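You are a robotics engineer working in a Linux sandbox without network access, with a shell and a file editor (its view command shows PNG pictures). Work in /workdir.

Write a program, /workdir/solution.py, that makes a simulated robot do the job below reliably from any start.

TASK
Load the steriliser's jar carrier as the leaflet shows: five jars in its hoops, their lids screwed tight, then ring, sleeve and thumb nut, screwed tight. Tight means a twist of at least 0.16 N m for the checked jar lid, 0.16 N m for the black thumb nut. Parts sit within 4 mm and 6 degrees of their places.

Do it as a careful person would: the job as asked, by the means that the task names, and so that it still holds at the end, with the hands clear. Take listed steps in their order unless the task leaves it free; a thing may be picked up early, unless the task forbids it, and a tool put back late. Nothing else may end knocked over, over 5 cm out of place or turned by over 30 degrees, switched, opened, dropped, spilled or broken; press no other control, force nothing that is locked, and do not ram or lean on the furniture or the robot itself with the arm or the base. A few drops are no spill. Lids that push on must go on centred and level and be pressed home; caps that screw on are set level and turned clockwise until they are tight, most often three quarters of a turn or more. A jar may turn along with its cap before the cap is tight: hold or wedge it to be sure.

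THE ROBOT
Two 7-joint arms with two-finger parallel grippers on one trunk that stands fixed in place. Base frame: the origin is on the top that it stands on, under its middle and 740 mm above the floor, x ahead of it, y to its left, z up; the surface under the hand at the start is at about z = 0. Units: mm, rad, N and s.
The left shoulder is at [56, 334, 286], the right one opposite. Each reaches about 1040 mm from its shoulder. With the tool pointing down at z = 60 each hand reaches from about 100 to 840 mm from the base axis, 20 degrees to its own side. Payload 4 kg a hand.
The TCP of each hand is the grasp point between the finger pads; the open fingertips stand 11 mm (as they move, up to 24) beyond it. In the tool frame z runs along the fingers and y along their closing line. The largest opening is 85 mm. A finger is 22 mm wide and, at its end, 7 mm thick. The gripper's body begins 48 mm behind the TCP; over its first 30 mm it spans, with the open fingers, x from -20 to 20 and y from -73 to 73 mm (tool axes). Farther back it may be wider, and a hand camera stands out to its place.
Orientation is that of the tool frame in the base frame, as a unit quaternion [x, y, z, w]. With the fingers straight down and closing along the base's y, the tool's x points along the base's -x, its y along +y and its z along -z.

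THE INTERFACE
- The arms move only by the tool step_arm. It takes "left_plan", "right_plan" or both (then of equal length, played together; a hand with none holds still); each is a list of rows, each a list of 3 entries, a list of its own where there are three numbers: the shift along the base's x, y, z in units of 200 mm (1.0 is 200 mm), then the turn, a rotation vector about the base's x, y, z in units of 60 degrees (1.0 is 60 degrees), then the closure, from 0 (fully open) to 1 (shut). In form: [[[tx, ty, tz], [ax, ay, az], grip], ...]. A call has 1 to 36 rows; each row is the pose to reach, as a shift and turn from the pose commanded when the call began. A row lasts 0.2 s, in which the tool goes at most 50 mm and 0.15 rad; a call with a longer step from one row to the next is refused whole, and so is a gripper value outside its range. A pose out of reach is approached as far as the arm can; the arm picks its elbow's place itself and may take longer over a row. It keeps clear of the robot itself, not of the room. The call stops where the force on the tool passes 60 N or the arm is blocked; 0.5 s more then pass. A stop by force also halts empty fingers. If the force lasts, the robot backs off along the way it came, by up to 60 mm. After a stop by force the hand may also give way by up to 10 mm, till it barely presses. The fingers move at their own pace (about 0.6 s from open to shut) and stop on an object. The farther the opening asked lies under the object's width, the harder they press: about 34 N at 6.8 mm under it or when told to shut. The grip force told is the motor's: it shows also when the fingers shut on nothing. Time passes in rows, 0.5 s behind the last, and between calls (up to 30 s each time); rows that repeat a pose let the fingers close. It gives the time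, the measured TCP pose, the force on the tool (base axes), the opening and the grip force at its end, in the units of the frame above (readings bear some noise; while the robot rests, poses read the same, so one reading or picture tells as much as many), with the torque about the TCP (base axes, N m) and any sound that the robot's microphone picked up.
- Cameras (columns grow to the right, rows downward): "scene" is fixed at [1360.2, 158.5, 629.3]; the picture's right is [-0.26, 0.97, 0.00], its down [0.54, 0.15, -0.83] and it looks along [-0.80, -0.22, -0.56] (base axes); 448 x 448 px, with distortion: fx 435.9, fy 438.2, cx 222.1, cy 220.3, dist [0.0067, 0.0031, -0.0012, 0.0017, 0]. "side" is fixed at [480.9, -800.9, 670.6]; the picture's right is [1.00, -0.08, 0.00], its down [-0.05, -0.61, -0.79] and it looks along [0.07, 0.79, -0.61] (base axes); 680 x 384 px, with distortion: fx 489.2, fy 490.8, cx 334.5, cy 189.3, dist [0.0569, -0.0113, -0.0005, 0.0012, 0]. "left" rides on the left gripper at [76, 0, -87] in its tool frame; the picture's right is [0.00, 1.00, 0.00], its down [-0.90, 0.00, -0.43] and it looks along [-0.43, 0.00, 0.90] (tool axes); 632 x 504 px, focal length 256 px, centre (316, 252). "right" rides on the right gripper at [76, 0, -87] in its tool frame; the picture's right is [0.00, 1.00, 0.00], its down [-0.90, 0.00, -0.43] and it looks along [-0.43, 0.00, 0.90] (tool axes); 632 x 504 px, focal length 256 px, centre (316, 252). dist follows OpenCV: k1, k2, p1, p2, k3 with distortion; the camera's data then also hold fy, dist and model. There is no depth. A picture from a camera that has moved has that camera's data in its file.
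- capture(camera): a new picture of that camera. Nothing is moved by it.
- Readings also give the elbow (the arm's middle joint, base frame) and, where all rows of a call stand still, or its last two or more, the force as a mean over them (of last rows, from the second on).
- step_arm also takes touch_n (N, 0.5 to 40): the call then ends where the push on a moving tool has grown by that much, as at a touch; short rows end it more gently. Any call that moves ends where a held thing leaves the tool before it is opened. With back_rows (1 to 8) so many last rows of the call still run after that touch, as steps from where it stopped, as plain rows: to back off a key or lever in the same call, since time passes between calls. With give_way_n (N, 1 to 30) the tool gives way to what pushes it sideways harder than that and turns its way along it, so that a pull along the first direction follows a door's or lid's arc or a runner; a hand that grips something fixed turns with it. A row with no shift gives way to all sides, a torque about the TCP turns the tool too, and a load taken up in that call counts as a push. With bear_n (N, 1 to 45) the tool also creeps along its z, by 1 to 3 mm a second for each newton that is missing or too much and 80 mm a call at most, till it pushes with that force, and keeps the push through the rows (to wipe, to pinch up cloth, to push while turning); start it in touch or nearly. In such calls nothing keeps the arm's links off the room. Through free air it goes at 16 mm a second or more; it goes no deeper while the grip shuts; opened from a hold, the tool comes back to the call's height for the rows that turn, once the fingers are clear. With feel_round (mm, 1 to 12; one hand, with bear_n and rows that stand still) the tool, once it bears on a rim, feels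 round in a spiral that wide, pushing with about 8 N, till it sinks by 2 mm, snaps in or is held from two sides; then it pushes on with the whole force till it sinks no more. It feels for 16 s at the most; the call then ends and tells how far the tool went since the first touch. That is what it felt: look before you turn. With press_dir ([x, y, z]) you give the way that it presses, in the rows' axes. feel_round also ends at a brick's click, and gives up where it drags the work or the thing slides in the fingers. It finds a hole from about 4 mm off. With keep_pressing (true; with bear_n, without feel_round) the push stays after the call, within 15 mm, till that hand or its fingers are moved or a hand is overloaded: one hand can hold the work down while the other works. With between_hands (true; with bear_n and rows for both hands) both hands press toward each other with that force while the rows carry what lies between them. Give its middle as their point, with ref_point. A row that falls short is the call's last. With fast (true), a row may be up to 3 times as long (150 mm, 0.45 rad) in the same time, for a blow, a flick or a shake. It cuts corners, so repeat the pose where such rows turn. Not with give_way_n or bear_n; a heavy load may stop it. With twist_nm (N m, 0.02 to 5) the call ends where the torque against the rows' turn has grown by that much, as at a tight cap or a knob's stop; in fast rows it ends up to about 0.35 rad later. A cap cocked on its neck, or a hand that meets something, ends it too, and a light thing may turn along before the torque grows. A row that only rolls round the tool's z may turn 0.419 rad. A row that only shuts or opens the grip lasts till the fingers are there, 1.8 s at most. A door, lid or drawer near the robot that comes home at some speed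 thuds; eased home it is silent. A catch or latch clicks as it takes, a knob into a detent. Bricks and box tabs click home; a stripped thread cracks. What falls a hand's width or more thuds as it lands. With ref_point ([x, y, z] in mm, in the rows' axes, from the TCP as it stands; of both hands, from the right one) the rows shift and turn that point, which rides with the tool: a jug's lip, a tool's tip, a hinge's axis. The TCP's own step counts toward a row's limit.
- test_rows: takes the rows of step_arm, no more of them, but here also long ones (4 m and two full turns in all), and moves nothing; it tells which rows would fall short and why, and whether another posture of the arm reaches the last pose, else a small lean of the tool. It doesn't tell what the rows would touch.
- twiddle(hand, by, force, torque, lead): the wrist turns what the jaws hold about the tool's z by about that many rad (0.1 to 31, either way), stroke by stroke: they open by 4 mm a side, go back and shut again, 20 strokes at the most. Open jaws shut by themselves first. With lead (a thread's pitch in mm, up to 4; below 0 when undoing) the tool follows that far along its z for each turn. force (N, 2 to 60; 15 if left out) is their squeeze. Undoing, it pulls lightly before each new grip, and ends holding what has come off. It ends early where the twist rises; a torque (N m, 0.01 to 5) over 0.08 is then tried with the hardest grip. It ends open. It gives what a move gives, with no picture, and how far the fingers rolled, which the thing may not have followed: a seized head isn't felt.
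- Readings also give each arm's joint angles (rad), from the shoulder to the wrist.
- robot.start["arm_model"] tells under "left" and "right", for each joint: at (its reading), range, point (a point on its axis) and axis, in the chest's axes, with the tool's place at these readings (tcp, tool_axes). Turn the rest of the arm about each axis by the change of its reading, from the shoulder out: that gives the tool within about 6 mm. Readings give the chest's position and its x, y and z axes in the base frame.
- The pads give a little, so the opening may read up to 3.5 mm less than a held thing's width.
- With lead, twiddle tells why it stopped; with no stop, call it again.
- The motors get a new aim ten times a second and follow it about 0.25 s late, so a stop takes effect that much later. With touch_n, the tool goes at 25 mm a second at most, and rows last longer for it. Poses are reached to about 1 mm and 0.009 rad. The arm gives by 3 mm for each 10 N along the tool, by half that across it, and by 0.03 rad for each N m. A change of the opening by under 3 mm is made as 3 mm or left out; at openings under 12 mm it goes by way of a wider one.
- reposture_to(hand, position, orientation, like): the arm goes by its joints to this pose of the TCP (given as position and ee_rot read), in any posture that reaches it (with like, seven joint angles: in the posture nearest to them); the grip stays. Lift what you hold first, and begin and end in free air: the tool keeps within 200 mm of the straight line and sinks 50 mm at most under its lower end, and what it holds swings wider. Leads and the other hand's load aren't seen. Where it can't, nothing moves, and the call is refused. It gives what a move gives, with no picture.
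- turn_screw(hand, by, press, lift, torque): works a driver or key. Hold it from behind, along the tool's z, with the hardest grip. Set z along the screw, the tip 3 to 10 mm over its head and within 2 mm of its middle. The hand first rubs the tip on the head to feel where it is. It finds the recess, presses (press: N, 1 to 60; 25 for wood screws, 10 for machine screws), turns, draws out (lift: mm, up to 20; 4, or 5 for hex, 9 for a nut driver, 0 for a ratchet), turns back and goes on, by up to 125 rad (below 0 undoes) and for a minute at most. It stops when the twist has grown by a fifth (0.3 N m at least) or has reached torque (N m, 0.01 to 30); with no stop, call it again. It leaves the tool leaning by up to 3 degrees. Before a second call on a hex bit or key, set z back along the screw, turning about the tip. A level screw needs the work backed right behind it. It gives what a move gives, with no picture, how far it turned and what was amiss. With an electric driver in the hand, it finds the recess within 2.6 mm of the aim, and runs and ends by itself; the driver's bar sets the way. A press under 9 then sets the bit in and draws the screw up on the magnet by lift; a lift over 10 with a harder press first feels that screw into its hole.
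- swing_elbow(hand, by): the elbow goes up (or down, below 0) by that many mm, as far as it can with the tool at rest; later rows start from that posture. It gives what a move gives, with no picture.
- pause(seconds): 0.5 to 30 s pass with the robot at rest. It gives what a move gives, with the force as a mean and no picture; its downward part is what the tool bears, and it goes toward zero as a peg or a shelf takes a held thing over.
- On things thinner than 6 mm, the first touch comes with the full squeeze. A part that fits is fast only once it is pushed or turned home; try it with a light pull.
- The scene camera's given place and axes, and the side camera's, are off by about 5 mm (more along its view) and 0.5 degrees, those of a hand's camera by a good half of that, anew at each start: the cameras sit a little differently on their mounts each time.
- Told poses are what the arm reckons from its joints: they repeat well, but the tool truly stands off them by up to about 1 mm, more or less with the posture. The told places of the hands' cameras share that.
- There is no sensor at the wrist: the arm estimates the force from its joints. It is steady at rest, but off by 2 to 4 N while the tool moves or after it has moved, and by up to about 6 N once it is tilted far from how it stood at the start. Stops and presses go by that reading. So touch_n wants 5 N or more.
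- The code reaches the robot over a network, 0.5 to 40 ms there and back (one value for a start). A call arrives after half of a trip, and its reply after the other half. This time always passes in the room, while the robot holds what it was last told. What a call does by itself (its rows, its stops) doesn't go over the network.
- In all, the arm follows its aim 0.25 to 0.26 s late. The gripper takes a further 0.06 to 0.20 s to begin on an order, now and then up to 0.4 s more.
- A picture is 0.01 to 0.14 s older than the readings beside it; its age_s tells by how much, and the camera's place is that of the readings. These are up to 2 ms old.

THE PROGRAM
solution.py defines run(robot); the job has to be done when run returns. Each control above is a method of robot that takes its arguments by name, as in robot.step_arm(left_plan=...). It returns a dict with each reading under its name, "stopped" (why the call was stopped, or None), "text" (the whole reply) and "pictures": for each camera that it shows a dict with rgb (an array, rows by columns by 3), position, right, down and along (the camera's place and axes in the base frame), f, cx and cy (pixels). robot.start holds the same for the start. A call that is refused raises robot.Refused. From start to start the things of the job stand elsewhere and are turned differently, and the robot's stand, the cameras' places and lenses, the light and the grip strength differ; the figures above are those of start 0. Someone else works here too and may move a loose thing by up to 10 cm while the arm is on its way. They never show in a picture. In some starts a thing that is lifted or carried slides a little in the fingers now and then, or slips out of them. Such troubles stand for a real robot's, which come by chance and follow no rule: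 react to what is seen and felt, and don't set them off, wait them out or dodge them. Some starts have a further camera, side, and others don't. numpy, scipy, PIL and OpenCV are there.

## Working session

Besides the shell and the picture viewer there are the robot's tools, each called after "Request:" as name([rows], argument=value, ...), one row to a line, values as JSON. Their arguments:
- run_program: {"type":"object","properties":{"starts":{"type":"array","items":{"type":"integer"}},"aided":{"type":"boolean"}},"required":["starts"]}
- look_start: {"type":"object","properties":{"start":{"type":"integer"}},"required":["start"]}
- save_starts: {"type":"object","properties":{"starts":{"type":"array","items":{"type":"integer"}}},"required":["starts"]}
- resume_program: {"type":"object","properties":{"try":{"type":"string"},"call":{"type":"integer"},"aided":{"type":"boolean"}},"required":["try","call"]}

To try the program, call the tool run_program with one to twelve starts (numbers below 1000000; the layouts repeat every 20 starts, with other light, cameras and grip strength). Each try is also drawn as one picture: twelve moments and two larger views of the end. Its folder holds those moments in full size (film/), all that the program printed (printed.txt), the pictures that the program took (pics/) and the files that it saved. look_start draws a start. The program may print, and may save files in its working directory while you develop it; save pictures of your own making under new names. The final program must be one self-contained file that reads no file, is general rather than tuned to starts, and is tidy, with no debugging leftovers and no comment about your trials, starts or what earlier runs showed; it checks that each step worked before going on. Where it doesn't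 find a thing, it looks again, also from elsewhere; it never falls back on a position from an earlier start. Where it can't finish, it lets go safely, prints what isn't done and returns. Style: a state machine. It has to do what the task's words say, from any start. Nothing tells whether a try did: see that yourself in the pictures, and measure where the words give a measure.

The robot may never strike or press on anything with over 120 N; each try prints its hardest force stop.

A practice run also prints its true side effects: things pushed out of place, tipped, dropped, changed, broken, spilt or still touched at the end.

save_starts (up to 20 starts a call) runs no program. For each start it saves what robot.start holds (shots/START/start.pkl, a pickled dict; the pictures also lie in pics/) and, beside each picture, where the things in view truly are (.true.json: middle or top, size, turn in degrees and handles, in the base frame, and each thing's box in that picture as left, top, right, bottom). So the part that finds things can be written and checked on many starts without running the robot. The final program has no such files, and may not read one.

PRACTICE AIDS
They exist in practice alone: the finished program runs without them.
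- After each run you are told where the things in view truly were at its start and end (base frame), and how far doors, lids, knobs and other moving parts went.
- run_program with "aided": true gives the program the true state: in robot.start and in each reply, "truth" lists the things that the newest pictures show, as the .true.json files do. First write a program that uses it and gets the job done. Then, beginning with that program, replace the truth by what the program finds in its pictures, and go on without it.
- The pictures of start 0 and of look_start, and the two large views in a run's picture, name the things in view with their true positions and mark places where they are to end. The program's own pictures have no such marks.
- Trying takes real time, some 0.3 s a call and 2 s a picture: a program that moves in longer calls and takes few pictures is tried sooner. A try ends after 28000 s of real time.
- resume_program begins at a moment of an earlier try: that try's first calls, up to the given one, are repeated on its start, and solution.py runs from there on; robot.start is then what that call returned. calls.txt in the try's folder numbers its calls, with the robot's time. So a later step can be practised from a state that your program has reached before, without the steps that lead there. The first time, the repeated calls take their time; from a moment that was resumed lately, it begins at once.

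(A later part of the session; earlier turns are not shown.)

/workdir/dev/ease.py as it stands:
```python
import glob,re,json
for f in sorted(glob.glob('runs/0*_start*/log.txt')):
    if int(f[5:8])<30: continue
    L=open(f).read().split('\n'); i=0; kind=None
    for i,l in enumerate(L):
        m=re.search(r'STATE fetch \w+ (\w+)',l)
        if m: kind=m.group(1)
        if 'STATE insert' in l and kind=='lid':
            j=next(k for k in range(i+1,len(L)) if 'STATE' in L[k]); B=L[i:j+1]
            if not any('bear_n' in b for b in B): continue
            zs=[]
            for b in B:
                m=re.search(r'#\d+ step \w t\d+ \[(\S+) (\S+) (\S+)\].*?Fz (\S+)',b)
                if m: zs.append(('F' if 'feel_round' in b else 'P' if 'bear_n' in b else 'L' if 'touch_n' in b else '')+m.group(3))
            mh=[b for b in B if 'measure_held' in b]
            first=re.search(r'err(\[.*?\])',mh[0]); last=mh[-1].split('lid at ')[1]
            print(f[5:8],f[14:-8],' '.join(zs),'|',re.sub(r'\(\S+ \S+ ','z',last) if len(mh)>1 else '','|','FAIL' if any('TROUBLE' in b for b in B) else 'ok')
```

Request:
run_program(starts=[341,303,325,329,332,200,230,121,304,316,318,311], aided=true)

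```text
start 341: the program ran to its end; ended at 689 s after 425 calls; force stops 0; side effects: none; picture: runs/061_start341/film.png
truly, at the start (base frame, mm): jar carrier middle [534.0, 60.0, 92.0], turned 45.0 degrees; small rillettes jar middle [383.0, -266.0, 45.0], turned 58.0 degrees; small rillettes jar middle [639.0, -74.0, 45.0], turned 135.0 degrees; small rillettes jar middle [583.0, -131.0, 45.0], turned -54.0 degrees; small rillettes jar middle [335.0, -170.0, 45.0], turned 143.0 degrees; small rillettes jar middle [467.0, -120.0, 45.0], turned 45.0 degrees; clamping ring middle [704.0, 181.0, 23.0], turned 45.0 degrees; wooden sleeve middle [923.0, 128.0, 9.0], turned -119.0 degrees; checked jar lid middle [366.0, -83.0, 17.0], turned -168.0 degrees; checked jar lid middle [686.0, -28.0, 17.0], turned 45.0 degrees; checked jar lid middle [762.0, 24.0, 17.0], turned 141.0 degrees; checked jar lid middle [856.0, 80.0, 14.0], turned 140.0 degrees; checked jar lid middle [752.0, 425.0, 5.0], turned -11.0 degrees; black thumb nut middle [857.0, 294.0, 9.0], turned -96.0 degrees; leaflet middle [308.0, 216.0, 133.0], turned 50.0 degrees; jar board middle [559.0, 36.0, 13.0], turned 45.0 degrees
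truly, at the end (base frame, mm): jar carrier middle [534.0, 60.0, 92.0], turned 45.0 degrees; small rillettes jar middle [599.0, 50.0, 53.0], turned 57.0 degrees; small rillettes jar middle [488.0, 106.0, 53.0], turned 65.0 degrees; small rillettes jar middle [565.0, 120.0, 53.0], turned -104.0 degrees; small rillettes jar middle [545.0, -4.0, 53.0], turned 46.0 degrees; small rillettes jar middle [476.0, 32.0, 53.0], turned 41.0 degrees; clamping ring middle [704.0, 181.0, 23.0], turned 45.0 degrees; wooden sleeve middle [923.0, 128.0, 9.0], turned -119.0 degrees; checked jar lid middle [545.0, -4.0, 83.0], turned -97.0 degrees; checked jar lid middle [476.0, 32.0, 83.0], turned 86.0 degrees; checked jar lid middle [488.0, 106.0, 83.0], turned -73.0 degrees; checked jar lid middle [599.0, 50.0, 85.0], turned 77.0 degrees; checked jar lid middle [565.0, 120.0, 83.0], turned 59.0 degrees; black thumb nut middle [857.0, 294.0, 9.0], turned -96.0 degrees; cheese mill middle [249.0, 794.0, 245.0], turned -135.0 degrees; spinner lid middle [-5.0, 627.0, 243.0], turned to -0.0 degrees (shut 0.0, open 95.0)
truly, parts that move: spinner lid turns from 0 (shut) to 95 (open) degrees: -0 at the start, -0 to -0 on the way, -0 at the end
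Not done: 1 ring not fitted, 1 sleeve not fitted, 1 nut not fitted, lid not tight, lid not tight, lid not tight, lid not tight, lid not tight

start 303: the program ran to its end; ended at 1315 s after 732 calls; force stops 0; side effects: none; picture: runs/061_start303/film.png
truly, at the start (base frame, mm): jar carrier middle [502.0, 23.0, 92.0], turned 44.0 degrees; small rillettes jar middle [412.0, -325.0, 45.0], turned -163.0 degrees; small rillettes jar middle [456.0, -231.0, 45.0], turned 47.0 degrees; small rillettes jar middle [524.0, -186.0, 45.0], turned 44.0 degrees; small rillettes jar middle [339.0, -238.0, 45.0], turned 98.0 degrees; small rillettes jar middle [408.0, -130.0, 45.0], turned -45.0 degrees; clamping ring middle [640.0, 185.0, 23.0], turned 40.0 degrees; wooden sleeve middle [731.0, 328.0, 20.0], turned 69.0 degrees; checked jar lid middle [592.0, -127.0, 17.0], turned 44.0 degrees; checked jar lid middle [678.0, -84.0, 17.0], turned -43.0 degrees; checked jar lid middle [714.0, -9.0, 17.0], turned 44.0 degrees; checked jar lid middle [751.0, 75.0, 17.0], turned -10.0 degrees; checked jar lid middle [827.0, 137.0, 17.0], turned 77.0 degrees; black thumb nut middle [857.0, 235.0, 9.0], turned 121.0 degrees; leaflet middle [324.0, 233.0, 133.0], turned 40.0 degrees; jar board middle [527.0, -2.0, 13.0], turned 44.0 degrees
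truly, at the end (base frame, mm): jar carrier middle [503.0, 23.0, 92.0], turned 44.0 degrees; small rillettes jar middle [513.0, -41.0, 53.0], turned 179.0 degrees; small rillettes jar middle [445.0, -6.0, 53.0], turned -70.0 degrees; small rillettes jar middle [535.0, 83.0, 53.0], turned -73.0 degrees; small rillettes jar middle [569.0, 12.0, 53.0], turned 87.0 degrees; small rillettes jar middle [458.0, 72.0, 53.0], turned -156.0 degrees; clamping ring middle [641.0, 185.0, 23.0], turned 40.0 degrees; wooden sleeve middle [731.0, 328.0, 20.0], turned 69.0 degrees; checked jar lid middle [513.0, -41.0, 83.0], turned 147.0 degrees; checked jar lid middle [445.0, -6.0, 84.0], turned -53.0 degrees; checked jar lid middle [458.0, 72.0, 83.0], turned -172.0 degrees; checked jar lid middle [535.0, 83.0, 83.0], turned 61.0 degrees; checked jar lid middle [569.0, 12.0, 83.0], turned -152.0 degrees; black thumb nut middle [857.0, 235.0, 9.0], turned 121.0 degrees; cheese mill middle [214.0, 759.0, 245.0], turned -135.0 degrees; cheese dish middle [152.0, 697.0, 140.0], turned -135.0 degrees
insert: the lid does not go down in its place
Not done: 1 ring not fitted, 1 sleeve not fitted, 1 nut not fitted, lid not tight, lid not tight, lid not tight, lid not tight, lid not tight

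start 325: the program ran to its end; ended at 708 s after 440 calls; force stops 0; side effects: none; picture: runs/061_start325/film.png
truly, at the start (base frame, mm): jar carrier middle [431.0, -47.0, 92.0], turned 46.0 degrees; small rillettes jar middle [314.0, -392.0, 45.0], turned 50.0 degrees; small rillettes jar middle [398.0, -316.0, 45.0], turned 46.0 degrees; small rillettes jar middle [356.0, -232.0, 45.0], turned 24.0 degrees; small rillettes jar middle [252.0, -162.0, 45.0], turned -73.0 degrees; small rillettes jar middle [246.0, -332.0, 45.0], turned 107.0 degrees; clamping ring middle [600.0, 75.0, 23.0], turned 46.0 degrees; wooden sleeve middle [677.0, 217.0, 20.0], turned 78.0 degrees; checked jar lid middle [554.0, -203.0, 17.0], turned 125.0 degrees; checked jar lid middle [584.0, -134.0, 17.0], turned 46.0 degrees; checked jar lid middle [643.0, -74.0, 17.0], turned 46.0 degrees; checked jar lid middle [703.0, -13.0, 17.0], turned 46.0 degrees; checked jar lid middle [763.0, 48.0, 17.0], turned 46.0 degrees; black thumb nut middle [820.0, 110.0, 9.0], turned 12.0 degrees; leaflet middle [247.0, 192.0, 133.0], turned 52.0 degrees; jar board middle [456.0, -72.0, 13.0], turned 46.0 degrees
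truly, at the end (base frame, mm): jar carrier middle [431.0, -47.0, 92.0], turned 46.0 degrees; small rillettes jar middle [497.0, -58.0, 53.0], turned 13.0 degrees; small rillettes jar middle [371.0, -77.0, 53.0], turned -110.0 degrees; small rillettes jar middle [384.0, -2.0, 53.0], turned -15.0 degrees; small rillettes jar middle [459.0, 12.0, 53.0], turned -77.0 degrees; small rillettes jar middle [443.0, -113.0, 53.0], turned 24.0 degrees; clamping ring middle [600.0, 75.0, 23.0], turned 46.0 degrees; wooden sleeve middle [677.0, 217.0, 20.0], turned 78.0 degrees; checked jar lid middle [443.0, -113.0, 83.0], turned 120.0 degrees; checked jar lid middle [371.0, -77.0, 83.0], turned 84.0 degrees; checked jar lid middle [384.0, -2.0, 83.0], turned -79.0 degrees; checked jar lid middle [497.0, -58.0, 83.0], turned 145.0 degrees; checked jar lid middle [459.0, 12.0, 83.0], turned 118.0 degrees; black thumb nut middle [820.0, 110.0, 9.0], turned 12.0 degrees; cheese mill presser middle [159.0, 689.0, 352.0], slid to -0.0 (shut 0.0, open 38.0); cheese mill lid middle [144.0, 705.0, 383.0], turned to -0.0 degrees (shut 0.0, open 100.0)
truly, parts that move: cheese mill presser slides from 0 (shut) to 38 (open) mm: -0 at the start, -0 to -0 on the way, -0 at the end; cheese mill lid turns from 0 (shut) to 100 (open) degrees: -0 at the start, -0 to -0 on the way, -0 at the end
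Not done: 1 ring not fitted, 1 sleeve not fitted, 1 nut not fitted, lid not tight, lid not tight, lid not tight, lid not tight, lid not tight

start 329: the program ran to its end; ended at 1057 s after 607 calls; force stops 0; side effects: none; picture: runs/061_start329/film.png
truly, at the start (base frame, mm): jar carrier middle [506.0, -103.0, 92.0], turned 135.0 degrees; small rillettes jar middle [602.0, -262.0, 45.0], turned 121.0 degrees; small rillettes jar middle [735.0, -173.0, 45.0], turned 48.0 degrees; small rillettes jar middle [796.0, -119.0, 45.0], turned 42.0 degrees; small rillettes jar middle [770.0, -285.0, 45.0], turned -99.0 degrees; small rillettes jar middle [837.0, -195.0, 45.0], turned 89.0 degrees; clamping ring middle [305.0, 64.0, 23.0], turned -131.0 degrees; wooden sleeve middle [250.0, 166.0, 20.0], turned -157.0 degrees; checked jar lid middle [654.0, -11.0, 17.0], turned 135.0 degrees; checked jar lid middle [617.0, 64.0, 17.0], turned 126.0 degrees; checked jar lid middle [567.0, 136.0, 15.0], turned 163.0 degrees; checked jar lid middle [474.0, 170.0, 17.0], turned 135.0 degrees; checked jar lid middle [414.0, 230.0, 17.0], turned 135.0 degrees; black thumb nut middle [354.0, 289.0, 9.0], turned 57.0 degrees; leaflet middle [281.0, -245.0, 133.0], turned 135.0 degrees; jar board middle [530.0, -78.0, 13.0], turned 135.0 degrees
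truly, at the end (base frame, mm): jar carrier middle [506.0, -103.0, 92.0], turned 135.0 degrees; small rillettes jar middle [448.0, -73.0, 53.0], turned 26.0 degrees; small rillettes jar middle [460.0, -148.0, 53.0], turned -35.0 degrees; small rillettes jar middle [536.0, -163.0, 53.0], turned 57.0 degrees; small rillettes jar middle [517.0, -37.0, 53.0], turned 112.0 degrees; small rillettes jar middle [572.0, -93.0, 53.0], turned 6.0 degrees; clamping ring middle [305.0, 64.0, 23.0], turned -131.0 degrees; wooden sleeve middle [250.0, 166.0, 20.0], turned -157.0 degrees; checked jar lid middle [460.0, -148.0, 83.0], turned -157.0 degrees; checked jar lid middle [448.0, -73.0, 83.0], turned -157.0 degrees; checked jar lid middle [536.0, -163.0, 85.0], turned 135.0 degrees; checked jar lid middle [517.0, -37.0, 83.0], turned -124.0 degrees; checked jar lid middle [572.0, -93.0, 83.0], turned 98.0 degrees; black thumb nut middle [354.0, 289.0, 9.0], turned 57.0 degrees; leaflet middle [281.0, -245.0, 133.0], turned 135.0 degrees; spinner lid middle [-62.0, -641.0, 243.0], turned to -0.0 degrees (shut 0.0, open 95.0)
truly, parts that move: spinner lid turns from 0 (shut) to 95 (open) degrees: -0 at the start, -0 to -0 on the way, -0 at the end
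fetch: the jar is no longer where it was
carry: the right hand did not get where it was sent (stopped in row 7 (right hand): the held thing left the tool; the commanded pose is now the measured one)
Not done: 1 ring not fitted, 1 sleeve not fitted, 1 nut not fitted, lid not tight, lid not tight, lid not tight, lid not tight, lid not tight

start 332: the program ran to its end; ended at 881 s after 527 calls; force stops 0; side effects: none; picture: runs/061_start332/film.png
truly, at the start (base frame, mm): jar carrier middle [485.0, -130.0, 92.0], turned 90.0 degrees; small rillettes jar middle [580.0, -457.0, 45.0], turned 60.0 degrees; small rillettes jar middle [650.0, -345.0, 45.0], turned 90.0 degrees; small rillettes jar middle [678.0, -254.0, 45.0], turned 85.0 degrees; small rillettes jar middle [478.0, -415.0, 45.0], turned -53.0 degrees; small rillettes jar middle [528.0, -314.0, 45.0], turned 91.0 degrees; clamping ring middle [450.0, 139.0, 23.0], turned 84.0 degrees; wooden sleeve middle [609.0, 236.0, 20.0], turned 75.0 degrees; checked jar lid middle [672.0, -170.0, 17.0], turned -66.0 degrees; checked jar lid middle [697.0, -75.0, 15.0], turned 7.0 degrees; checked jar lid middle [655.0, 0.0, 17.0], turned 90.0 degrees; checked jar lid middle [622.0, 94.0, 17.0], turned 77.0 degrees; checked jar lid middle [612.0, 301.0, 5.0], turned -134.0 degrees; black thumb nut middle [682.0, 197.0, 21.0], turned -17.0 degrees; jar board middle [520.0, -130.0, 13.0], turned 90.0 degrees; leaflet middle [208.0, -2.0, 133.0], turned 96.0 degrees
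truly, at the end (base frame, mm): jar carrier middle [485.0, -130.0, 92.0], turned 90.0 degrees; small rillettes jar middle [539.0, -170.0, 53.0], turned -10.0 degrees; small rillettes jar middle [465.0, -193.0, 53.0], turned 75.0 degrees; small rillettes jar middle [466.0, -67.0, 53.0], turned -58.0 degrees; small rillettes jar middle [537.0, -91.0, 53.0], turned 145.0 degrees; small rillettes jar middle [421.0, -130.0, 53.0], turned 28.0 degrees; clamping ring middle [450.0, 139.0, 23.0], turned 84.0 degrees; wooden sleeve middle [609.0, 236.0, 20.0], turned 75.0 degrees; checked jar lid middle [421.0, -130.0, 83.0], turned 79.0 degrees; checked jar lid middle [465.0, -193.0, 83.0], turned -113.0 degrees; checked jar lid middle [537.0, -91.0, 83.0], turned 159.0 degrees; checked jar lid middle [466.0, -67.0, 83.0], turned 178.0 degrees; checked jar lid middle [539.0, -170.0, 83.0], turned 11.0 degrees; black thumb nut middle [682.0, 197.0, 21.0], turned -17.0 degrees
insert: the lid has shifted in the fingers
insert: the lid has shifted in the fingers
Not done: 1 ring not fitted, 1 sleeve not fitted, 1 nut not fitted, lid not tight, lid not tight, lid not tight, lid not tight, lid not tight

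start 200: the program ran to its end; ended at 874 s after 541 calls; force stops 0; side effects: none; picture: runs/061_start200/film.png
truly, at the start (base frame, mm): jar carrier middle [463.0, -10.0, 92.0], turned 45.0 degrees; small rillettes jar middle [308.0, -126.0, 45.0], turned 91.0 degrees; small rillettes jar middle [258.0, -248.0, 45.0], turned -28.0 degrees; small rillettes jar middle [488.0, -219.0, 45.0], turned 45.0 degrees; small rillettes jar middle [329.0, -309.0, 45.0], turned -168.0 degrees; small rillettes jar middle [357.0, -207.0, 45.0], turned 15.0 degrees; clamping ring middle [567.0, 197.0, 23.0], turned 42.0 degrees; wooden sleeve middle [865.0, 90.0, 20.0], turned 64.0 degrees; checked jar lid middle [555.0, -159.0, 17.0], turned 45.0 degrees; checked jar lid middle [631.0, -111.0, 17.0], turned -144.0 degrees; checked jar lid middle [685.0, 77.0, 17.0], turned -48.0 degrees; checked jar lid middle [761.0, -11.0, 15.0], turned -89.0 degrees; checked jar lid middle [787.0, 316.0, 5.0], turned -33.0 degrees; black thumb nut middle [705.0, 252.0, 11.0], turned -80.0 degrees; jar board middle [488.0, -35.0, 13.0], turned 45.0 degrees; leaflet middle [275.0, 186.0, 133.0], turned 42.0 degrees
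truly, at the end (base frame, mm): jar carrier middle [463.0, -10.0, 92.0], turned 45.0 degrees; small rillettes jar middle [418.0, 38.0, 53.0], turned -20.0 degrees; small rillettes jar middle [474.0, -74.0, 53.0], turned -129.0 degrees; small rillettes jar middle [495.0, 49.0, 53.0], turned -99.0 degrees; small rillettes jar middle [529.0, -19.0, 53.0], turned 128.0 degrees; small rillettes jar middle [405.0, -39.0, 53.0], turned -48.0 degrees; clamping ring middle [567.0, 197.0, 23.0], turned 42.0 degrees; wooden sleeve middle [865.0, 90.0, 20.0], turned 64.0 degrees; checked jar lid middle [405.0, -39.0, 83.0], turned 55.0 degrees; checked jar lid middle [474.0, -74.0, 83.0], turned -122.0 degrees; checked jar lid middle [418.0, 38.0, 83.0], turned -62.0 degrees; checked jar lid middle [495.0, 49.0, 83.0], turned 86.0 degrees; checked jar lid middle [529.0, -19.0, 85.0], turned -14.0 degrees; black thumb nut middle [705.0, 253.0, 11.0], turned -79.0 degrees; cheese mill middle [178.0, 723.0, 245.0], turned -135.0 degrees; nutcracker lever middle [324.0, 829.0, 286.0], turned to 0.0 degrees (shut 0.0, open 77.0)
truly, parts that move: nutcracker lever turns from 0 (shut) to 77 (open) degrees: 0 at the start, 0 to 0 on the way, 0 at the end
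insert: the lid does not go down in its place
Not done: 1 ring not fitted, 1 sleeve not fitted, 1 nut not fitted, lid not tight, lid not tight, lid not tight, lid not tight, lid not tight

start 230: the program ran to its end; ended at 846 s after 527 calls; force stops 0; side effects: none; picture: runs/061_start230/film.png
truly, at the start (base frame, mm): jar carrier middle [463.0, -10.0, 92.0], turned 45.0 degrees; small rillettes jar middle [394.0, -362.0, 45.0], turned 107.0 degrees; small rillettes jar middle [359.0, -269.0, 45.0], turned 112.0 degrees; small rillettes jar middle [214.0, -329.0, 27.0], turned -44.0 degrees; small rillettes jar middle [294.0, -138.0, 45.0], turned -79.0 degrees; small rillettes jar middle [514.0, -225.0, 45.0], turned 141.0 degrees; clamping ring middle [611.0, 148.0, 23.0], turned -48.0 degrees; wooden sleeve middle [753.0, 236.0, 9.0], turned -46.0 degrees; checked jar lid middle [555.0, -159.0, 17.0], turned 45.0 degrees; checked jar lid middle [615.0, -99.0, 17.0], turned 45.0 degrees; checked jar lid middle [712.0, -62.0, 15.0], turned -47.0 degrees; checked jar lid middle [762.0, 28.0, 17.0], turned 178.0 degrees; checked jar lid middle [839.0, 246.0, 5.0], turned 90.0 degrees; black thumb nut middle [675.0, 261.0, 21.0], turned 63.0 degrees; leaflet middle [286.0, 215.0, 133.0], turned 46.0 degrees; jar board middle [488.0, -35.0, 13.0], turned 45.0 degrees
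truly, at the end (base frame, mm): jar carrier middle [463.0, -10.0, 92.0], turned 45.0 degrees; small rillettes jar middle [529.0, -19.0, 53.0], turned -36.0 degrees; small rillettes jar middle [405.0, -39.0, 53.0], turned 46.0 degrees; small rillettes jar middle [474.0, -74.0, 53.0], turned -5.0 degrees; small rillettes jar middle [418.0, 36.0, 53.0], turned 178.0 degrees; small rillettes jar middle [494.0, 49.0, 53.0], turned 81.0 degrees; clamping ring middle [612.0, 148.0, 23.0], turned -48.0 degrees; wooden sleeve middle [753.0, 236.0, 9.0], turned -46.0 degrees; checked jar lid middle [405.0, -39.0, 83.0], turned 86.0 degrees; checked jar lid middle [474.0, -74.0, 83.0], turned 144.0 degrees; checked jar lid middle [529.0, -19.0, 83.0], turned 115.0 degrees; checked jar lid middle [418.0, 36.0, 83.0], turned -38.0 degrees; checked jar lid middle [494.0, 49.0, 85.0], turned 30.0 degrees; black thumb nut middle [675.0, 261.0, 21.0], turned 63.0 degrees; cheese mill middle [178.0, 723.0, 245.0], turned -135.0 degrees; cheese dish middle [116.0, 661.0, 140.0], turned -135.0 degrees
insert: the lid has shifted in the fingers
Not done: 1 ring not fitted, 1 sleeve not fitted, 1 nut not fitted, lid not tight, lid not tight, lid not tight, lid not tight, lid not tight

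start 121: the program ran to its end; ended at 739 s after 466 calls; force stops 0; side effects: none; picture: runs/061_start121/film.png
truly, at the start (base frame, mm): jar carrier middle [534.0, 60.0, 92.0], turned 45.0 degrees; small rillettes jar middle [383.0, -266.0, 45.0], turned 58.0 degrees; small rillettes jar middle [639.0, -74.0, 45.0], turned 135.0 degrees; small rillettes jar middle [583.0, -131.0, 45.0], turned -54.0 degrees; small rillettes jar middle [335.0, -170.0, 45.0], turned 143.0 degrees; small rillettes jar middle [467.0, -120.0, 45.0], turned 45.0 degrees; clamping ring middle [704.0, 181.0, 23.0], turned 45.0 degrees; wooden sleeve middle [923.0, 128.0, 9.0], turned -119.0 degrees; checked jar lid middle [366.0, -83.0, 17.0], turned -168.0 degrees; checked jar lid middle [686.0, -28.0, 17.0], turned 45.0 degrees; checked jar lid middle [762.0, 24.0, 17.0], turned 141.0 degrees; checked jar lid middle [856.0, 80.0, 14.0], turned 140.0 degrees; checked jar lid middle [752.0, 425.0, 5.0], turned -11.0 degrees; black thumb nut middle [857.0, 294.0, 9.0], turned -96.0 degrees; leaflet middle [308.0, 216.0, 133.0], turned 50.0 degrees; jar board middle [559.0, 36.0, 13.0], turned 45.0 degrees
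truly, at the end (base frame, mm): jar carrier middle [534.0, 60.0, 92.0], turned 45.0 degrees; small rillettes jar middle [601.0, 50.0, 53.0], turned -39.0 degrees; small rillettes jar middle [488.0, 107.0, 53.0], turned -129.0 degrees; small rillettes jar middle [564.0, 118.0, 53.0], turned -150.0 degrees; small rillettes jar middle [546.0, -4.0, 53.0], turned -13.0 degrees; small rillettes jar middle [477.0, 31.0, 53.0], turned -5.0 degrees; clamping ring middle [704.0, 181.0, 23.0], turned 45.0 degrees; wooden sleeve middle [923.0, 128.0, 9.0], turned -119.0 degrees; checked jar lid middle [546.0, -4.0, 83.0], turned 157.0 degrees; checked jar lid middle [477.0, 31.0, 83.0], turned 115.0 degrees; checked jar lid middle [488.0, 107.0, 83.0], turned -70.0 degrees; checked jar lid middle [601.0, 50.0, 83.0], turned -76.0 degrees; checked jar lid middle [564.0, 118.0, 83.0], turned 74.0 degrees; black thumb nut middle [857.0, 294.0, 9.0], turned -96.0 degrees; cheese mill lid middle [250.0, 811.0, 383.0], turned to -0.0 degrees (shut 0.0, open 100.0); cheese mill crank middle [249.0, 804.0, 280.0], turned to -0.0 degrees (shut 0.0, open 360.0)
truly, parts that move: cheese mill presser slides from 0 (shut) to 38 (open) mm: -0 at the start, -0 to -0 on the way, -0 at the end; cheese mill lid turns from 0 (shut) to 100 (open) degrees: -0 at the start, -0 to -0 on the way, -0 at the end; cheese mill crank turns from 0 (shut) to 360 (open) degrees: -0 at the start, -0 to -0 on the way, -0 at the end
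Not done: 1 ring not fitted, 1 sleeve not fitted, 1 nut not fitted, lid not tight, lid not tight, lid not tight, lid not tight, lid not tight

start 304: the program ran to its end; ended at 727 s after 469 calls; force stops 0; side effects: none; picture: runs/061_start304/film.png
truly, at the start (base frame, mm): jar carrier middle [463.0, -10.0, 92.0], turned 45.0 degrees; small rillettes jar middle [331.0, -325.0, 45.0], turned 69.0 degrees; small rillettes jar middle [413.0, -284.0, 45.0], turned -54.0 degrees; small rillettes jar middle [489.0, -201.0, 45.0], turned 34.0 degrees; small rillettes jar middle [274.0, -228.0, 45.0], turned -51.0 degrees; small rillettes jar middle [281.0, -128.0, 45.0], turned 136.0 degrees; clamping ring middle [633.0, 110.0, 23.0], turned 45.0 degrees; wooden sleeve middle [779.0, 207.0, 20.0], turned 64.0 degrees; checked jar lid middle [555.0, -159.0, 17.0], turned 45.0 degrees; checked jar lid middle [615.0, -99.0, 17.0], turned 45.0 degrees; checked jar lid middle [681.0, -65.0, 17.0], turned -122.0 degrees; checked jar lid middle [752.0, 9.0, 17.0], turned -33.0 degrees; checked jar lid middle [680.0, 308.0, 5.0], turned 138.0 degrees; black thumb nut middle [795.0, 96.0, 21.0], turned 130.0 degrees; leaflet middle [242.0, 193.0, 133.0], turned 44.0 degrees; jar board middle [488.0, -35.0, 13.0], turned 45.0 degrees
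truly, at the end (base frame, mm): jar carrier middle [463.0, -10.0, 92.0], turned 45.0 degrees; small rillettes jar middle [475.0, -75.0, 53.0], turned -55.0 degrees; small rillettes jar middle [495.0, 49.0, 53.0], turned -137.0 degrees; small rillettes jar middle [417.0, 36.0, 53.0], turned 34.0 degrees; small rillettes jar middle [529.0, -20.0, 53.0], turned -36.0 degrees; small rillettes jar middle [404.0, -39.0, 53.0], turned 112.0 degrees; clamping ring middle [633.0, 110.0, 23.0], turned 45.0 degrees; wooden sleeve middle [779.0, 207.0, 20.0], turned 64.0 degrees; checked jar lid middle [404.0, -39.0, 83.0], turned 41.0 degrees; checked jar lid middle [475.0, -75.0, 83.0], turned -169.0 degrees; checked jar lid middle [417.0, 36.0, 83.0], turned 53.0 degrees; checked jar lid middle [529.0, -20.0, 85.0], turned 25.0 degrees; checked jar lid middle [495.0, 49.0, 83.0], turned -121.0 degrees; black thumb nut middle [795.0, 97.0, 21.0], turned 130.0 degrees; cheese mill crank middle [178.0, 733.0, 280.0], turned to -0.0 degrees (shut 0.0, open 360.0); cheese mill middle [178.0, 723.0, 245.0], turned -135.0 degrees
truly, parts that move: cheese mill crank turns from 0 (shut) to 360 (open) degrees: -0 at the start, -0 to -0 on the way, -0 at the end
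carry: the right hand did not get where it was sent (stopped in row 9 (right hand): the held thing left the tool; the commanded pose is now the measured one)
Not done: 1 ring not fitted, 1 sleeve not fitted, 1 nut not fitted, lid not tight, lid not tight, lid not tight, lid not tight, lid not tight

start 316: the program ran to its end; ended at 918 s after 527 calls; force stops 0; side effects: none; picture: runs/061_start316/film.png
truly, at the start (base frame, mm): jar carrier middle [463.0, -10.0, 92.0], turned 45.0 degrees; small rillettes jar middle [258.0, -370.0, 27.0], turned -41.0 degrees; small rillettes jar middle [469.0, -290.0, 45.0], turned -46.0 degrees; small rillettes jar middle [318.0, -108.0, 45.0], turned -95.0 degrees; small rillettes jar middle [297.0, -212.0, 45.0], turned -152.0 degrees; small rillettes jar middle [395.0, -159.0, 45.0], turned 35.0 degrees; clamping ring middle [598.0, 223.0, 23.0], turned 141.0 degrees; wooden sleeve middle [798.0, 179.0, 20.0], turned 109.0 degrees; checked jar lid middle [555.0, -159.0, 17.0], turned 45.0 degrees; checked jar lid middle [583.0, -92.0, 17.0], turned 135.0 degrees; checked jar lid middle [691.0, 108.0, 17.0], turned 34.0 degrees; checked jar lid middle [735.0, 22.0, 17.0], turned 45.0 degrees; checked jar lid middle [756.0, 303.0, 5.0], turned -94.0 degrees; black thumb nut middle [823.0, 84.0, 21.0], turned 73.0 degrees; jar board middle [488.0, -35.0, 13.0], turned 45.0 degrees; leaflet middle [293.0, 232.0, 133.0], turned 45.0 degrees
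truly, at the end (base frame, mm): jar carrier middle [463.0, -10.0, 92.0], turned 45.0 degrees; small rillettes jar middle [473.0, -77.0, 53.0], turned 25.0 degrees; small rillettes jar middle [529.0, -19.0, 53.0], turned 154.0 degrees; small rillettes jar middle [494.0, 48.0, 53.0], turned -134.0 degrees; small rillettes jar middle [406.0, -41.0, 53.0], turned 52.0 degrees; small rillettes jar middle [417.0, 35.0, 53.0], turned 76.0 degrees; clamping ring middle [598.0, 224.0, 23.0], turned 141.0 degrees; wooden sleeve middle [798.0, 179.0, 20.0], turned 109.0 degrees; checked jar lid middle [473.0, -77.0, 83.0], turned -147.0 degrees; checked jar lid middle [406.0, -41.0, 83.0], turned 145.0 degrees; checked jar lid middle [494.0, 48.0, 83.0], turned 166.0 degrees; checked jar lid middle [417.0, 35.0, 85.0], turned 75.0 degrees; checked jar lid middle [529.0, -19.0, 83.0], turned -40.0 degrees; black thumb nut middle [823.0, 84.0, 21.0], turned 73.0 degrees; spinner lid middle [-76.0, 556.0, 243.0], turned to -0.0 degrees (shut 0.0, open 95.0); leaflet middle [293.0, 232.0, 133.0], turned 45.0 degrees
truly, parts that move: spinner lid turns from 0 (shut) to 95 (open) degrees: -0 at the start, -0 to -0 on the way, -0 at the end; spinner crank turns from 0 (shut) to 360 (open) degrees: -0 at the start, -0 to -0 on the way, -0 at the end
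insert: the lid has shifted in the fingers
insert: the lid has shifted in the fingers
Not done: 1 ring not fitted, 1 sleeve not fitted, 1 nut not fitted, lid not tight, lid not tight, lid not tight, lid not tight, lid not tight

start 318: the program ran to its end; ended at 1028 s after 602 calls; force stops 0; side effects: none; picture: runs/061_start318/film.png
truly, at the start (base frame, mm): jar carrier middle [428.0, 25.0, 92.0], turned 45.0 degrees; small rillettes jar middle [244.0, -362.0, 27.0], turned 140.0 degrees; small rillettes jar middle [304.0, -78.0, 45.0], turned -38.0 degrees; small rillettes jar middle [279.0, -201.0, 45.0], turned 100.0 degrees; small rillettes jar middle [172.0, -291.0, 27.0], turned -45.0 degrees; small rillettes jar middle [444.0, -215.0, 45.0], turned 1.0 degrees; clamping ring middle [619.0, 173.0, 23.0], turned -33.0 degrees; wooden sleeve middle [718.0, 251.0, 20.0], turned -55.0 degrees; checked jar lid middle [520.0, -124.0, 17.0], turned 45.0 degrees; checked jar lid middle [580.0, -63.0, 17.0], turned 45.0 degrees; checked jar lid middle [640.0, -3.0, 17.0], turned 45.0 degrees; checked jar lid middle [728.0, 37.0, 17.0], turned -27.0 degrees; checked jar lid middle [760.0, 117.0, 17.0], turned 45.0 degrees; black thumb nut middle [800.0, 166.0, 9.0], turned 132.0 degrees; leaflet middle [212.0, 181.0, 133.0], turned 42.0 degrees; jar board middle [453.0, 0.0, 13.0], turned 45.0 degrees
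truly, at the end (base frame, mm): jar carrier middle [427.0, 24.0, 92.0], turned 44.0 degrees; small rillettes jar middle [494.0, 13.0, 53.0], turned 103.0 degrees; small rillettes jar middle [381.0, 71.0, 53.0], turned -124.0 degrees; small rillettes jar middle [457.0, 83.0, 53.0], turned 1.0 degrees; small rillettes jar middle [437.0, -42.0, 53.0], turned 33.0 degrees; small rillettes jar middle [369.0, -6.0, 53.0], turned -157.0 degrees; clamping ring middle [619.0, 173.0, 23.0], turned -33.0 degrees; wooden sleeve middle [718.0, 251.0, 20.0], turned -55.0 degrees; checked jar lid middle [369.0, -6.0, 83.0], turned 28.0 degrees; checked jar lid middle [437.0, -42.0, 83.0], turned 56.0 degrees; checked jar lid middle [381.0, 71.0, 83.0], turned -154.0 degrees; checked jar lid middle [457.0, 83.0, 83.0], turned 13.0 degrees; checked jar lid middle [494.0, 13.0, 83.0], turned 145.0 degrees; black thumb nut middle [800.0, 166.0, 9.0], turned 132.0 degrees
truly, parts that move: nutcracker lever turns from 0 (shut) to 77 (open) degrees: 0 at the start, 0 to 0 on the way, 0 at the end
insert: the lid does not go down in its place
fetch: the lid is no longer where it was
Not done: 1 ring not fitted, 1 sleeve not fitted, 1 nut not fitted, lid not tight, lid not tight, lid not tight, lid not tight, lid not tight

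start 311: the program ran to its end; ended at 789 s after 478 calls; force stops 0; side effects: none; picture: runs/061_start311/film.png
truly, at the start (base frame, mm): jar carrier middle [463.0, -10.0, 92.0], turned 45.0 degrees; small rillettes jar middle [318.0, -216.0, 45.0], turned 142.0 degrees; small rillettes jar middle [250.0, -264.0, 45.0], turned 92.0 degrees; small rillettes jar middle [488.0, -219.0, 45.0], turned 45.0 degrees; small rillettes jar middle [291.0, -131.0, 45.0], turned 130.0 degrees; small rillettes jar middle [410.0, -294.0, 45.0], turned 120.0 degrees; clamping ring middle [633.0, 110.0, 23.0], turned 45.0 degrees; wooden sleeve middle [745.0, 246.0, 20.0], turned 137.0 degrees; checked jar lid middle [555.0, -159.0, 17.0], turned 45.0 degrees; checked jar lid middle [615.0, -99.0, 17.0], turned 45.0 degrees; checked jar lid middle [736.0, -42.0, 14.0], turned 147.0 degrees; checked jar lid middle [780.0, 32.0, 17.0], turned 135.0 degrees; checked jar lid middle [716.0, 315.0, 5.0], turned 135.0 degrees; black thumb nut middle [817.0, 140.0, 11.0], turned 85.0 degrees; leaflet middle [252.0, 195.0, 133.0], turned 43.0 degrees; jar board middle [488.0, -35.0, 13.0], turned 45.0 degrees
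truly, at the end (base frame, mm): jar carrier middle [463.0, -10.0, 92.0], turned 45.0 degrees; small rillettes jar middle [493.0, 48.0, 53.0], turned 21.0 degrees; small rillettes jar middle [528.0, -19.0, 53.0], turned 93.0 degrees; small rillettes jar middle [418.0, 37.0, 53.0], turned 7.0 degrees; small rillettes jar middle [405.0, -40.0, 53.0], turned -23.0 degrees; small rillettes jar middle [475.0, -75.0, 53.0], turned -4.0 degrees; clamping ring middle [634.0, 110.0, 23.0], turned 45.0 degrees; wooden sleeve middle [745.0, 246.0, 20.0], turned 137.0 degrees; checked jar lid middle [405.0, -40.0, 83.0], turned 55.0 degrees; checked jar lid middle [475.0, -75.0, 83.0], turned 41.0 degrees; checked jar lid middle [418.0, 37.0, 83.0], turned -128.0 degrees; checked jar lid middle [528.0, -19.0, 85.0], turned 90.0 degrees; checked jar lid middle [493.0, 48.0, 83.0], turned 160.0 degrees; black thumb nut middle [817.0, 141.0, 11.0], turned 85.0 degrees; cheese mill middle [178.0, 723.0, 245.0], turned -135.0 degrees; nutcracker lever middle [324.0, 829.0, 286.0], turned to 0.0 degrees (shut 0.0, open 77.0)
truly, parts that move: nutcracker lever turns from 0 (shut) to 77 (open) degrees: 0 at the start, 0 to 0 on the way, 0 at the end
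Not done: 1 ring not fitted, 1 sleeve not fitted, 1 nut not fitted, lid not tight, lid not tight, lid not tight, lid not tight, lid not tight
```

```bash
cd /workdir && ls && ls v | tail -30 && python3 dev/ease.py | grep ^061 | head -80
```

```text
dev
pics
runs
shots
solution.py
src
start0
v
poses_35.pkl
poses_36.pkl
poses_37.pkl
poses_38.pkl
poses_39.pkl
ring.png
scene0.png
scene10.png
side.png
sl
sleeve.png
solution_040.py
solution_046.py
solution_052.py
solution_060.py
src_024
src_025
src_027
src_028
src_029b
src_030
src_032
src_033
src_034
src_040
src_046
src_052
src_060
t.png
t1.png
061 121 121.4 L107.7 P106.8 L102.5 102.4 152.9 | z85.2), tilted 0 deg v0.73 d[0.0 0.0 0.0] err[-0.1 -0.4 -0.3] tilt0 | ok
061 121 121.3 L108.5 P107.5 L105.6 F101.6 101.6 151.7 | z84.3), tilted 1 deg v0.67 d[-0.7 0.1 -0.3] err[0.2 0.4 -1.2] tilt0 | ok
061 121 120.6 L108.5 P108.5 L108.5 F102.1 102.0 152.7 | z84.8), tilted 1 deg v0.63 d[0.0 0.0 0.0] err[-0.2 -0.5 -0.7] tilt0 | ok
061 200 119.6 L108.9 P105.3 L104.9 F99.4 99.3 149.9 | z85.1), tilted 1 deg v0.75 d[0.3 -0.0 -3.2] err[-0.1 0.4 -0.9] tilt1 | ok
061 200 120.3 L107.9 P106.3 L106.1 F100.4 120.4 | z88.2), tilted 14 deg v0.46 d[1.2 0.3 -4.7] err[0.9 -0.2 0.7] tilt19 | FAIL
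061 200 120.7 L107.4 P101.7 101.7 152.1 | z84.5), tilted 1 deg v0.71 d[-0.8 0.0 -0.4] err[-1.4 1.5 -1.0] tilt0 | ok
061 200 121.3 L104.4 P103.0 103.0 153.0 | z87.6), tilted 7 deg v0.60 d[0.4 -0.1 -2.2] err[0.6 0.1 0.1] tilt8 | ok
061 200 120.2 L106.5 P102.3 102.3 152.6 | z85.1), tilted 0 deg v0.63 d[0.0 0.0 0.0] err[0.4 -0.4 -0.4] tilt0 | ok
061 200 120.0 L107.0 P104.8 L104.5 F100.4 100.3 150.1 | z84.2), tilted 2 deg v0.58 d[-1.8 0.2 -1.3] err[-1.4 0.2 -1.3] tilt1 | ok
061 230 120.2 L108.3 P106.8 L102.2 102.1 152.4 | z83.7), tilted 1 deg v0.67 d[-1.5 0.1 0.9] err[0.1 -0.9 -1.8] tilt0 | ok
061 230 120.2 L108.5 P108.5 L108.4 F102.3 102.3 152.5 | z85.0), tilted 0 deg v0.86 d[0.0 0.0 0.0] err[0.4 0.4 -0.5] tilt0 | ok
061 230 119.9 L107.8 P107.5 L107.5 F101.1 101.1 151.2 | z85.3), tilted 1 deg v0.75 d[-0.8 -0.1 -1.6] err[0.2 -1.0 -0.7] tilt1 | ok
061 230 121.0 L106.3 P104.2 L104.3 F100.1 100.0 150.7 | z85.0), tilted 1 deg v0.66 d[-0.6 0.1 -2.1] err[0.2 0.2 -0.5] tilt1 | ok
061 230 120.2 L105.3 P102.4 102.4 153.1 | z85.2), tilted 0 deg v0.80 d[0.0 0.0 0.0] err[0.8 0.4 -0.3] tilt0 | ok
061 303 120.3 L108.2 P105.5 L105.0 F99.3 120.9 | z86.1), tilted 18 deg v0.46 d[-1.1 0.3 -4.5] err[0.1 -0.5 -0.4] tilt23 | FAIL
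061 303 120.2 L106.9 P105.0 L103.5 103.4 154.0 | z87.0), tilted 9 deg v0.68 d[-0.5 -0.2 -0.8] err[0.0 1.5 -1.0] tilt9 | ok
061 303 121.2 L106.6 P103.8 103.9 154.7 | z86.3), tilted 6 deg v0.54 d[-0.8 0.0 0.2] err[-0.3 -0.1 -1.7] tilt8 | ok
061 303 122.1 L108.4 P105.4 L104.7 F98.4 98.4 148.8 | z84.4), tilted 0 deg v0.71 d[-1.2 0.1 -3.8] err[-0.2 -0.0 -1.1] tilt0 | ok
061 303 119.3 L108.4 P108.3 L108.2 F101.9 101.9 152.3 | z85.2), tilted 1 deg v0.73 d[-0.5 0.0 -0.2] err[-0.0 0.1 -0.3] tilt1 | ok
061 303 120.8 L106.3 P106.0 L105.7 F98.0 99.1 147.5 | z85.2), tilted 1 deg v0.72 d[0.5 -0.1 -3.8] err[0.4 0.2 -0.8] tilt1 | ok
061 303 117.9 L108.1 P108.0 L107.7 F100.7 100.7 150.7 | z84.7), tilted 1 deg v0.65 d[-0.3 0.0 -1.2] err[-1.1 -1.5 -0.8] tilt0 | ok
061 304 120.2 L105.5 P102.3 102.3 152.9 | z85.5), tilted 0 deg v0.75 d[0.0 0.0 0.0] err[0.5 0.1 0.0] tilt0 | ok
061 304 120.6 L107.0 P102.9 102.9 153.1 | z85.6), tilted 0 deg v0.82 d[0.0 0.0 0.0] err[-0.8 0.3 0.1] tilt0 | ok
061 304 120.4 L108.2 P106.6 L104.0 105.0 155.6 | z85.1), tilted 3 deg v0.71 d[-1.6 0.2 1.3] err[0.6 -2.3 -1.9] tilt1 | ok
061 304 122.1 L105.0 P104.9 L104.0 105.2 155.0 | z85.7), tilted 1 deg v0.68 d[-1.5 0.0 0.7] err[-0.6 -0.7 -0.8] tilt0 | ok
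061 311 120.9 L108.1 P108.0 L108.0 F101.9 101.9 152.7 | z84.8), tilted 1 deg v0.70 d[0.0 0.0 0.0] err[-0.3 -0.9 -0.7] tilt0 | ok
061 311 121.2 L107.5 P105.6 L104.7 F102.0 102.0 152.3 | z85.7), tilted 1 deg v0.77 d[-0.5 0.1 -0.7] err[1.2 -0.3 0.2] tilt1 | ok
061 311 121.7 L109.0 P108.9 L108.8 F102.4 102.4 151.9 | z85.6), tilted 1 deg v0.68 d[0.1 0.0 -1.2] err[-0.7 -0.8 -0.4] tilt1 | ok
061 311 122.2 L107.9 P102.9 102.8 153.5 | z84.8), tilted 0 deg v0.72 d[0.0 0.0 0.0] err[1.0 -0.6 -0.7] tilt0 | ok
061 311 121.2 L106.8 P102.8 102.8 152.7 | z85.5), tilted 0 deg v0.72 d[0.0 0.0 0.0] err[0.7 -1.0 -0.0] tilt0 | ok
061 316 119.6 L107.5 P104.8 L104.6 F99.6 99.6 149.9 | z86.6), tilted 4 deg v0.76 d[0.7 -0.0 -4.0] err[0.8 -1.0 -0.4] tilt5 | ok
061 316 121.7 L107.5 P104.7 L104.8 F101.6 101.6 151.8 | z85.0), tilted 0 deg v0.81 d[-0.5 0.0 -0.8] err[0.5 -1.2 -0.5] tilt1 | ok
061 318 118.8 L107.8 P105.0 L104.8 F97.7 118.6 | z85.0), tilted 20 deg v0.48 d[-0.7 0.2 -4.2] err[-0.6 -0.1 -0.5] tilt26 | FAIL
061 318 119.7 L107.6 P106.5 L106.1 F102.4 102.3 152.7 | z85.4), tilted 1 deg v0.78 d[-0.3 0.0 -0.2] err[0.5 -0.0 -0.6] tilt1 | ok
061 318 119.9 L108.0 P107.7 L101.7 101.8 152.1 | z84.6), tilted 1 deg v0.67 d[0.0 0.0 0.0] err[0.6 -0.2 -0.9] tilt0 | ok
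061 318 120.3 L106.8 P102.3 102.3 152.5 | z85.3), tilted 0 deg v0.84 d[0.0 0.0 0.0] err[0.2 -0.5 -0.2] tilt0 | ok
061 325 121.4 L106.0 P105.9 L106.0 F103.3 103.1 153.4 | z85.3), tilted 1 deg v0.75 d[0.0 0.0 0.0] err[-0.6 0.0 -0.7] tilt1 | ok
061 325 120.8 L108.5 P106.8 L106.4 F102.7 102.7 153.4 | z85.5), tilted 1 deg v0.61 d[0.0 0.0 0.0] err[0.7 -0.3 -0.5] tilt1 | ok
061 329 120.2 L108.5 P106.1 L106.1 F103.8 103.7 153.9 | z86.0), tilted 3 deg v0.74 d[-0.1 -0.0 -0.5] err[-0.1 1.5 -1.0] tilt4 | ok
061 329 120.7 L106.7 P104.6 L104.2 F97.1 97.0 147.0 | z83.7), tilted 2 deg v0.36 d[-3.6 0.2 -4.0] err[-1.2 0.6 -1.8] tilt0 | ok
061 329 120.1 L105.2 P105.0 L103.9 105.1 154.8 | z86.7), tilted 0 deg v0.82 d[0.0 0.0 0.0] err[0.3 0.8 -0.8] tilt0 | ok
061 329 121.2 L108.7 P107.8 L107.7 F107.0 L107.0 106.9 157.0 | z89.4), tilted 2 deg v0.54 d[-1.4 -0.2 0.2] err[1.3 1.3 -1.6] tilt4 | ok
061 329 120.6 L107.4 P102.9 102.8 152.7 | z85.4), tilted 0 deg v0.79 d[0.0 0.0 0.0] err[1.0 0.3 -0.1] tilt0 | ok
061 332 120.9 L107.6 P106.0 L105.9 F101.8 101.8 152.3 | z83.9), tilted 0 deg v0.64 d[-0.9 0.0 0.2] err[-0.6 -0.0 -1.6] tilt0 | ok
061 332 121.8 L108.4 P105.7 L102.9 103.5 153.7 | z85.3), tilted 1 deg v0.56 d[0.0 0.0 0.0] err[0.2 -0.7 -0.2] tilt1 | ok
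061 332 119.8 L107.5 P104.2 L104.3 F101.8 101.8 152.3 | z84.8), tilted 0 deg v0.90 d[-0.5 -0.0 0.1] err[-0.2 -0.3 -0.7] tilt0 | ok
061 341 120.4 L108.0 P106.5 L106.2 F100.5 100.4 150.4 | z84.3), tilted 1 deg v0.71 d[-1.7 0.1 -1.4] err[0.4 -0.7 -1.2] tilt0 | ok
061 341 119.9 L106.6 P105.0 L104.9 F101.8 101.8 152.1 | z84.6), tilted 1 deg v0.67 d[-0.5 -0.0 -0.1] err[-0.3 0.0 -0.9] tilt0 | ok
061 341 120.5 L107.6 P105.9 L105.7 F100.2 100.2 150.8 | z84.3), tilted 0 deg v0.61 d[-1.0 -0.1 -1.0] err[0.8 -0.4 -1.2] tilt1 | ok
```

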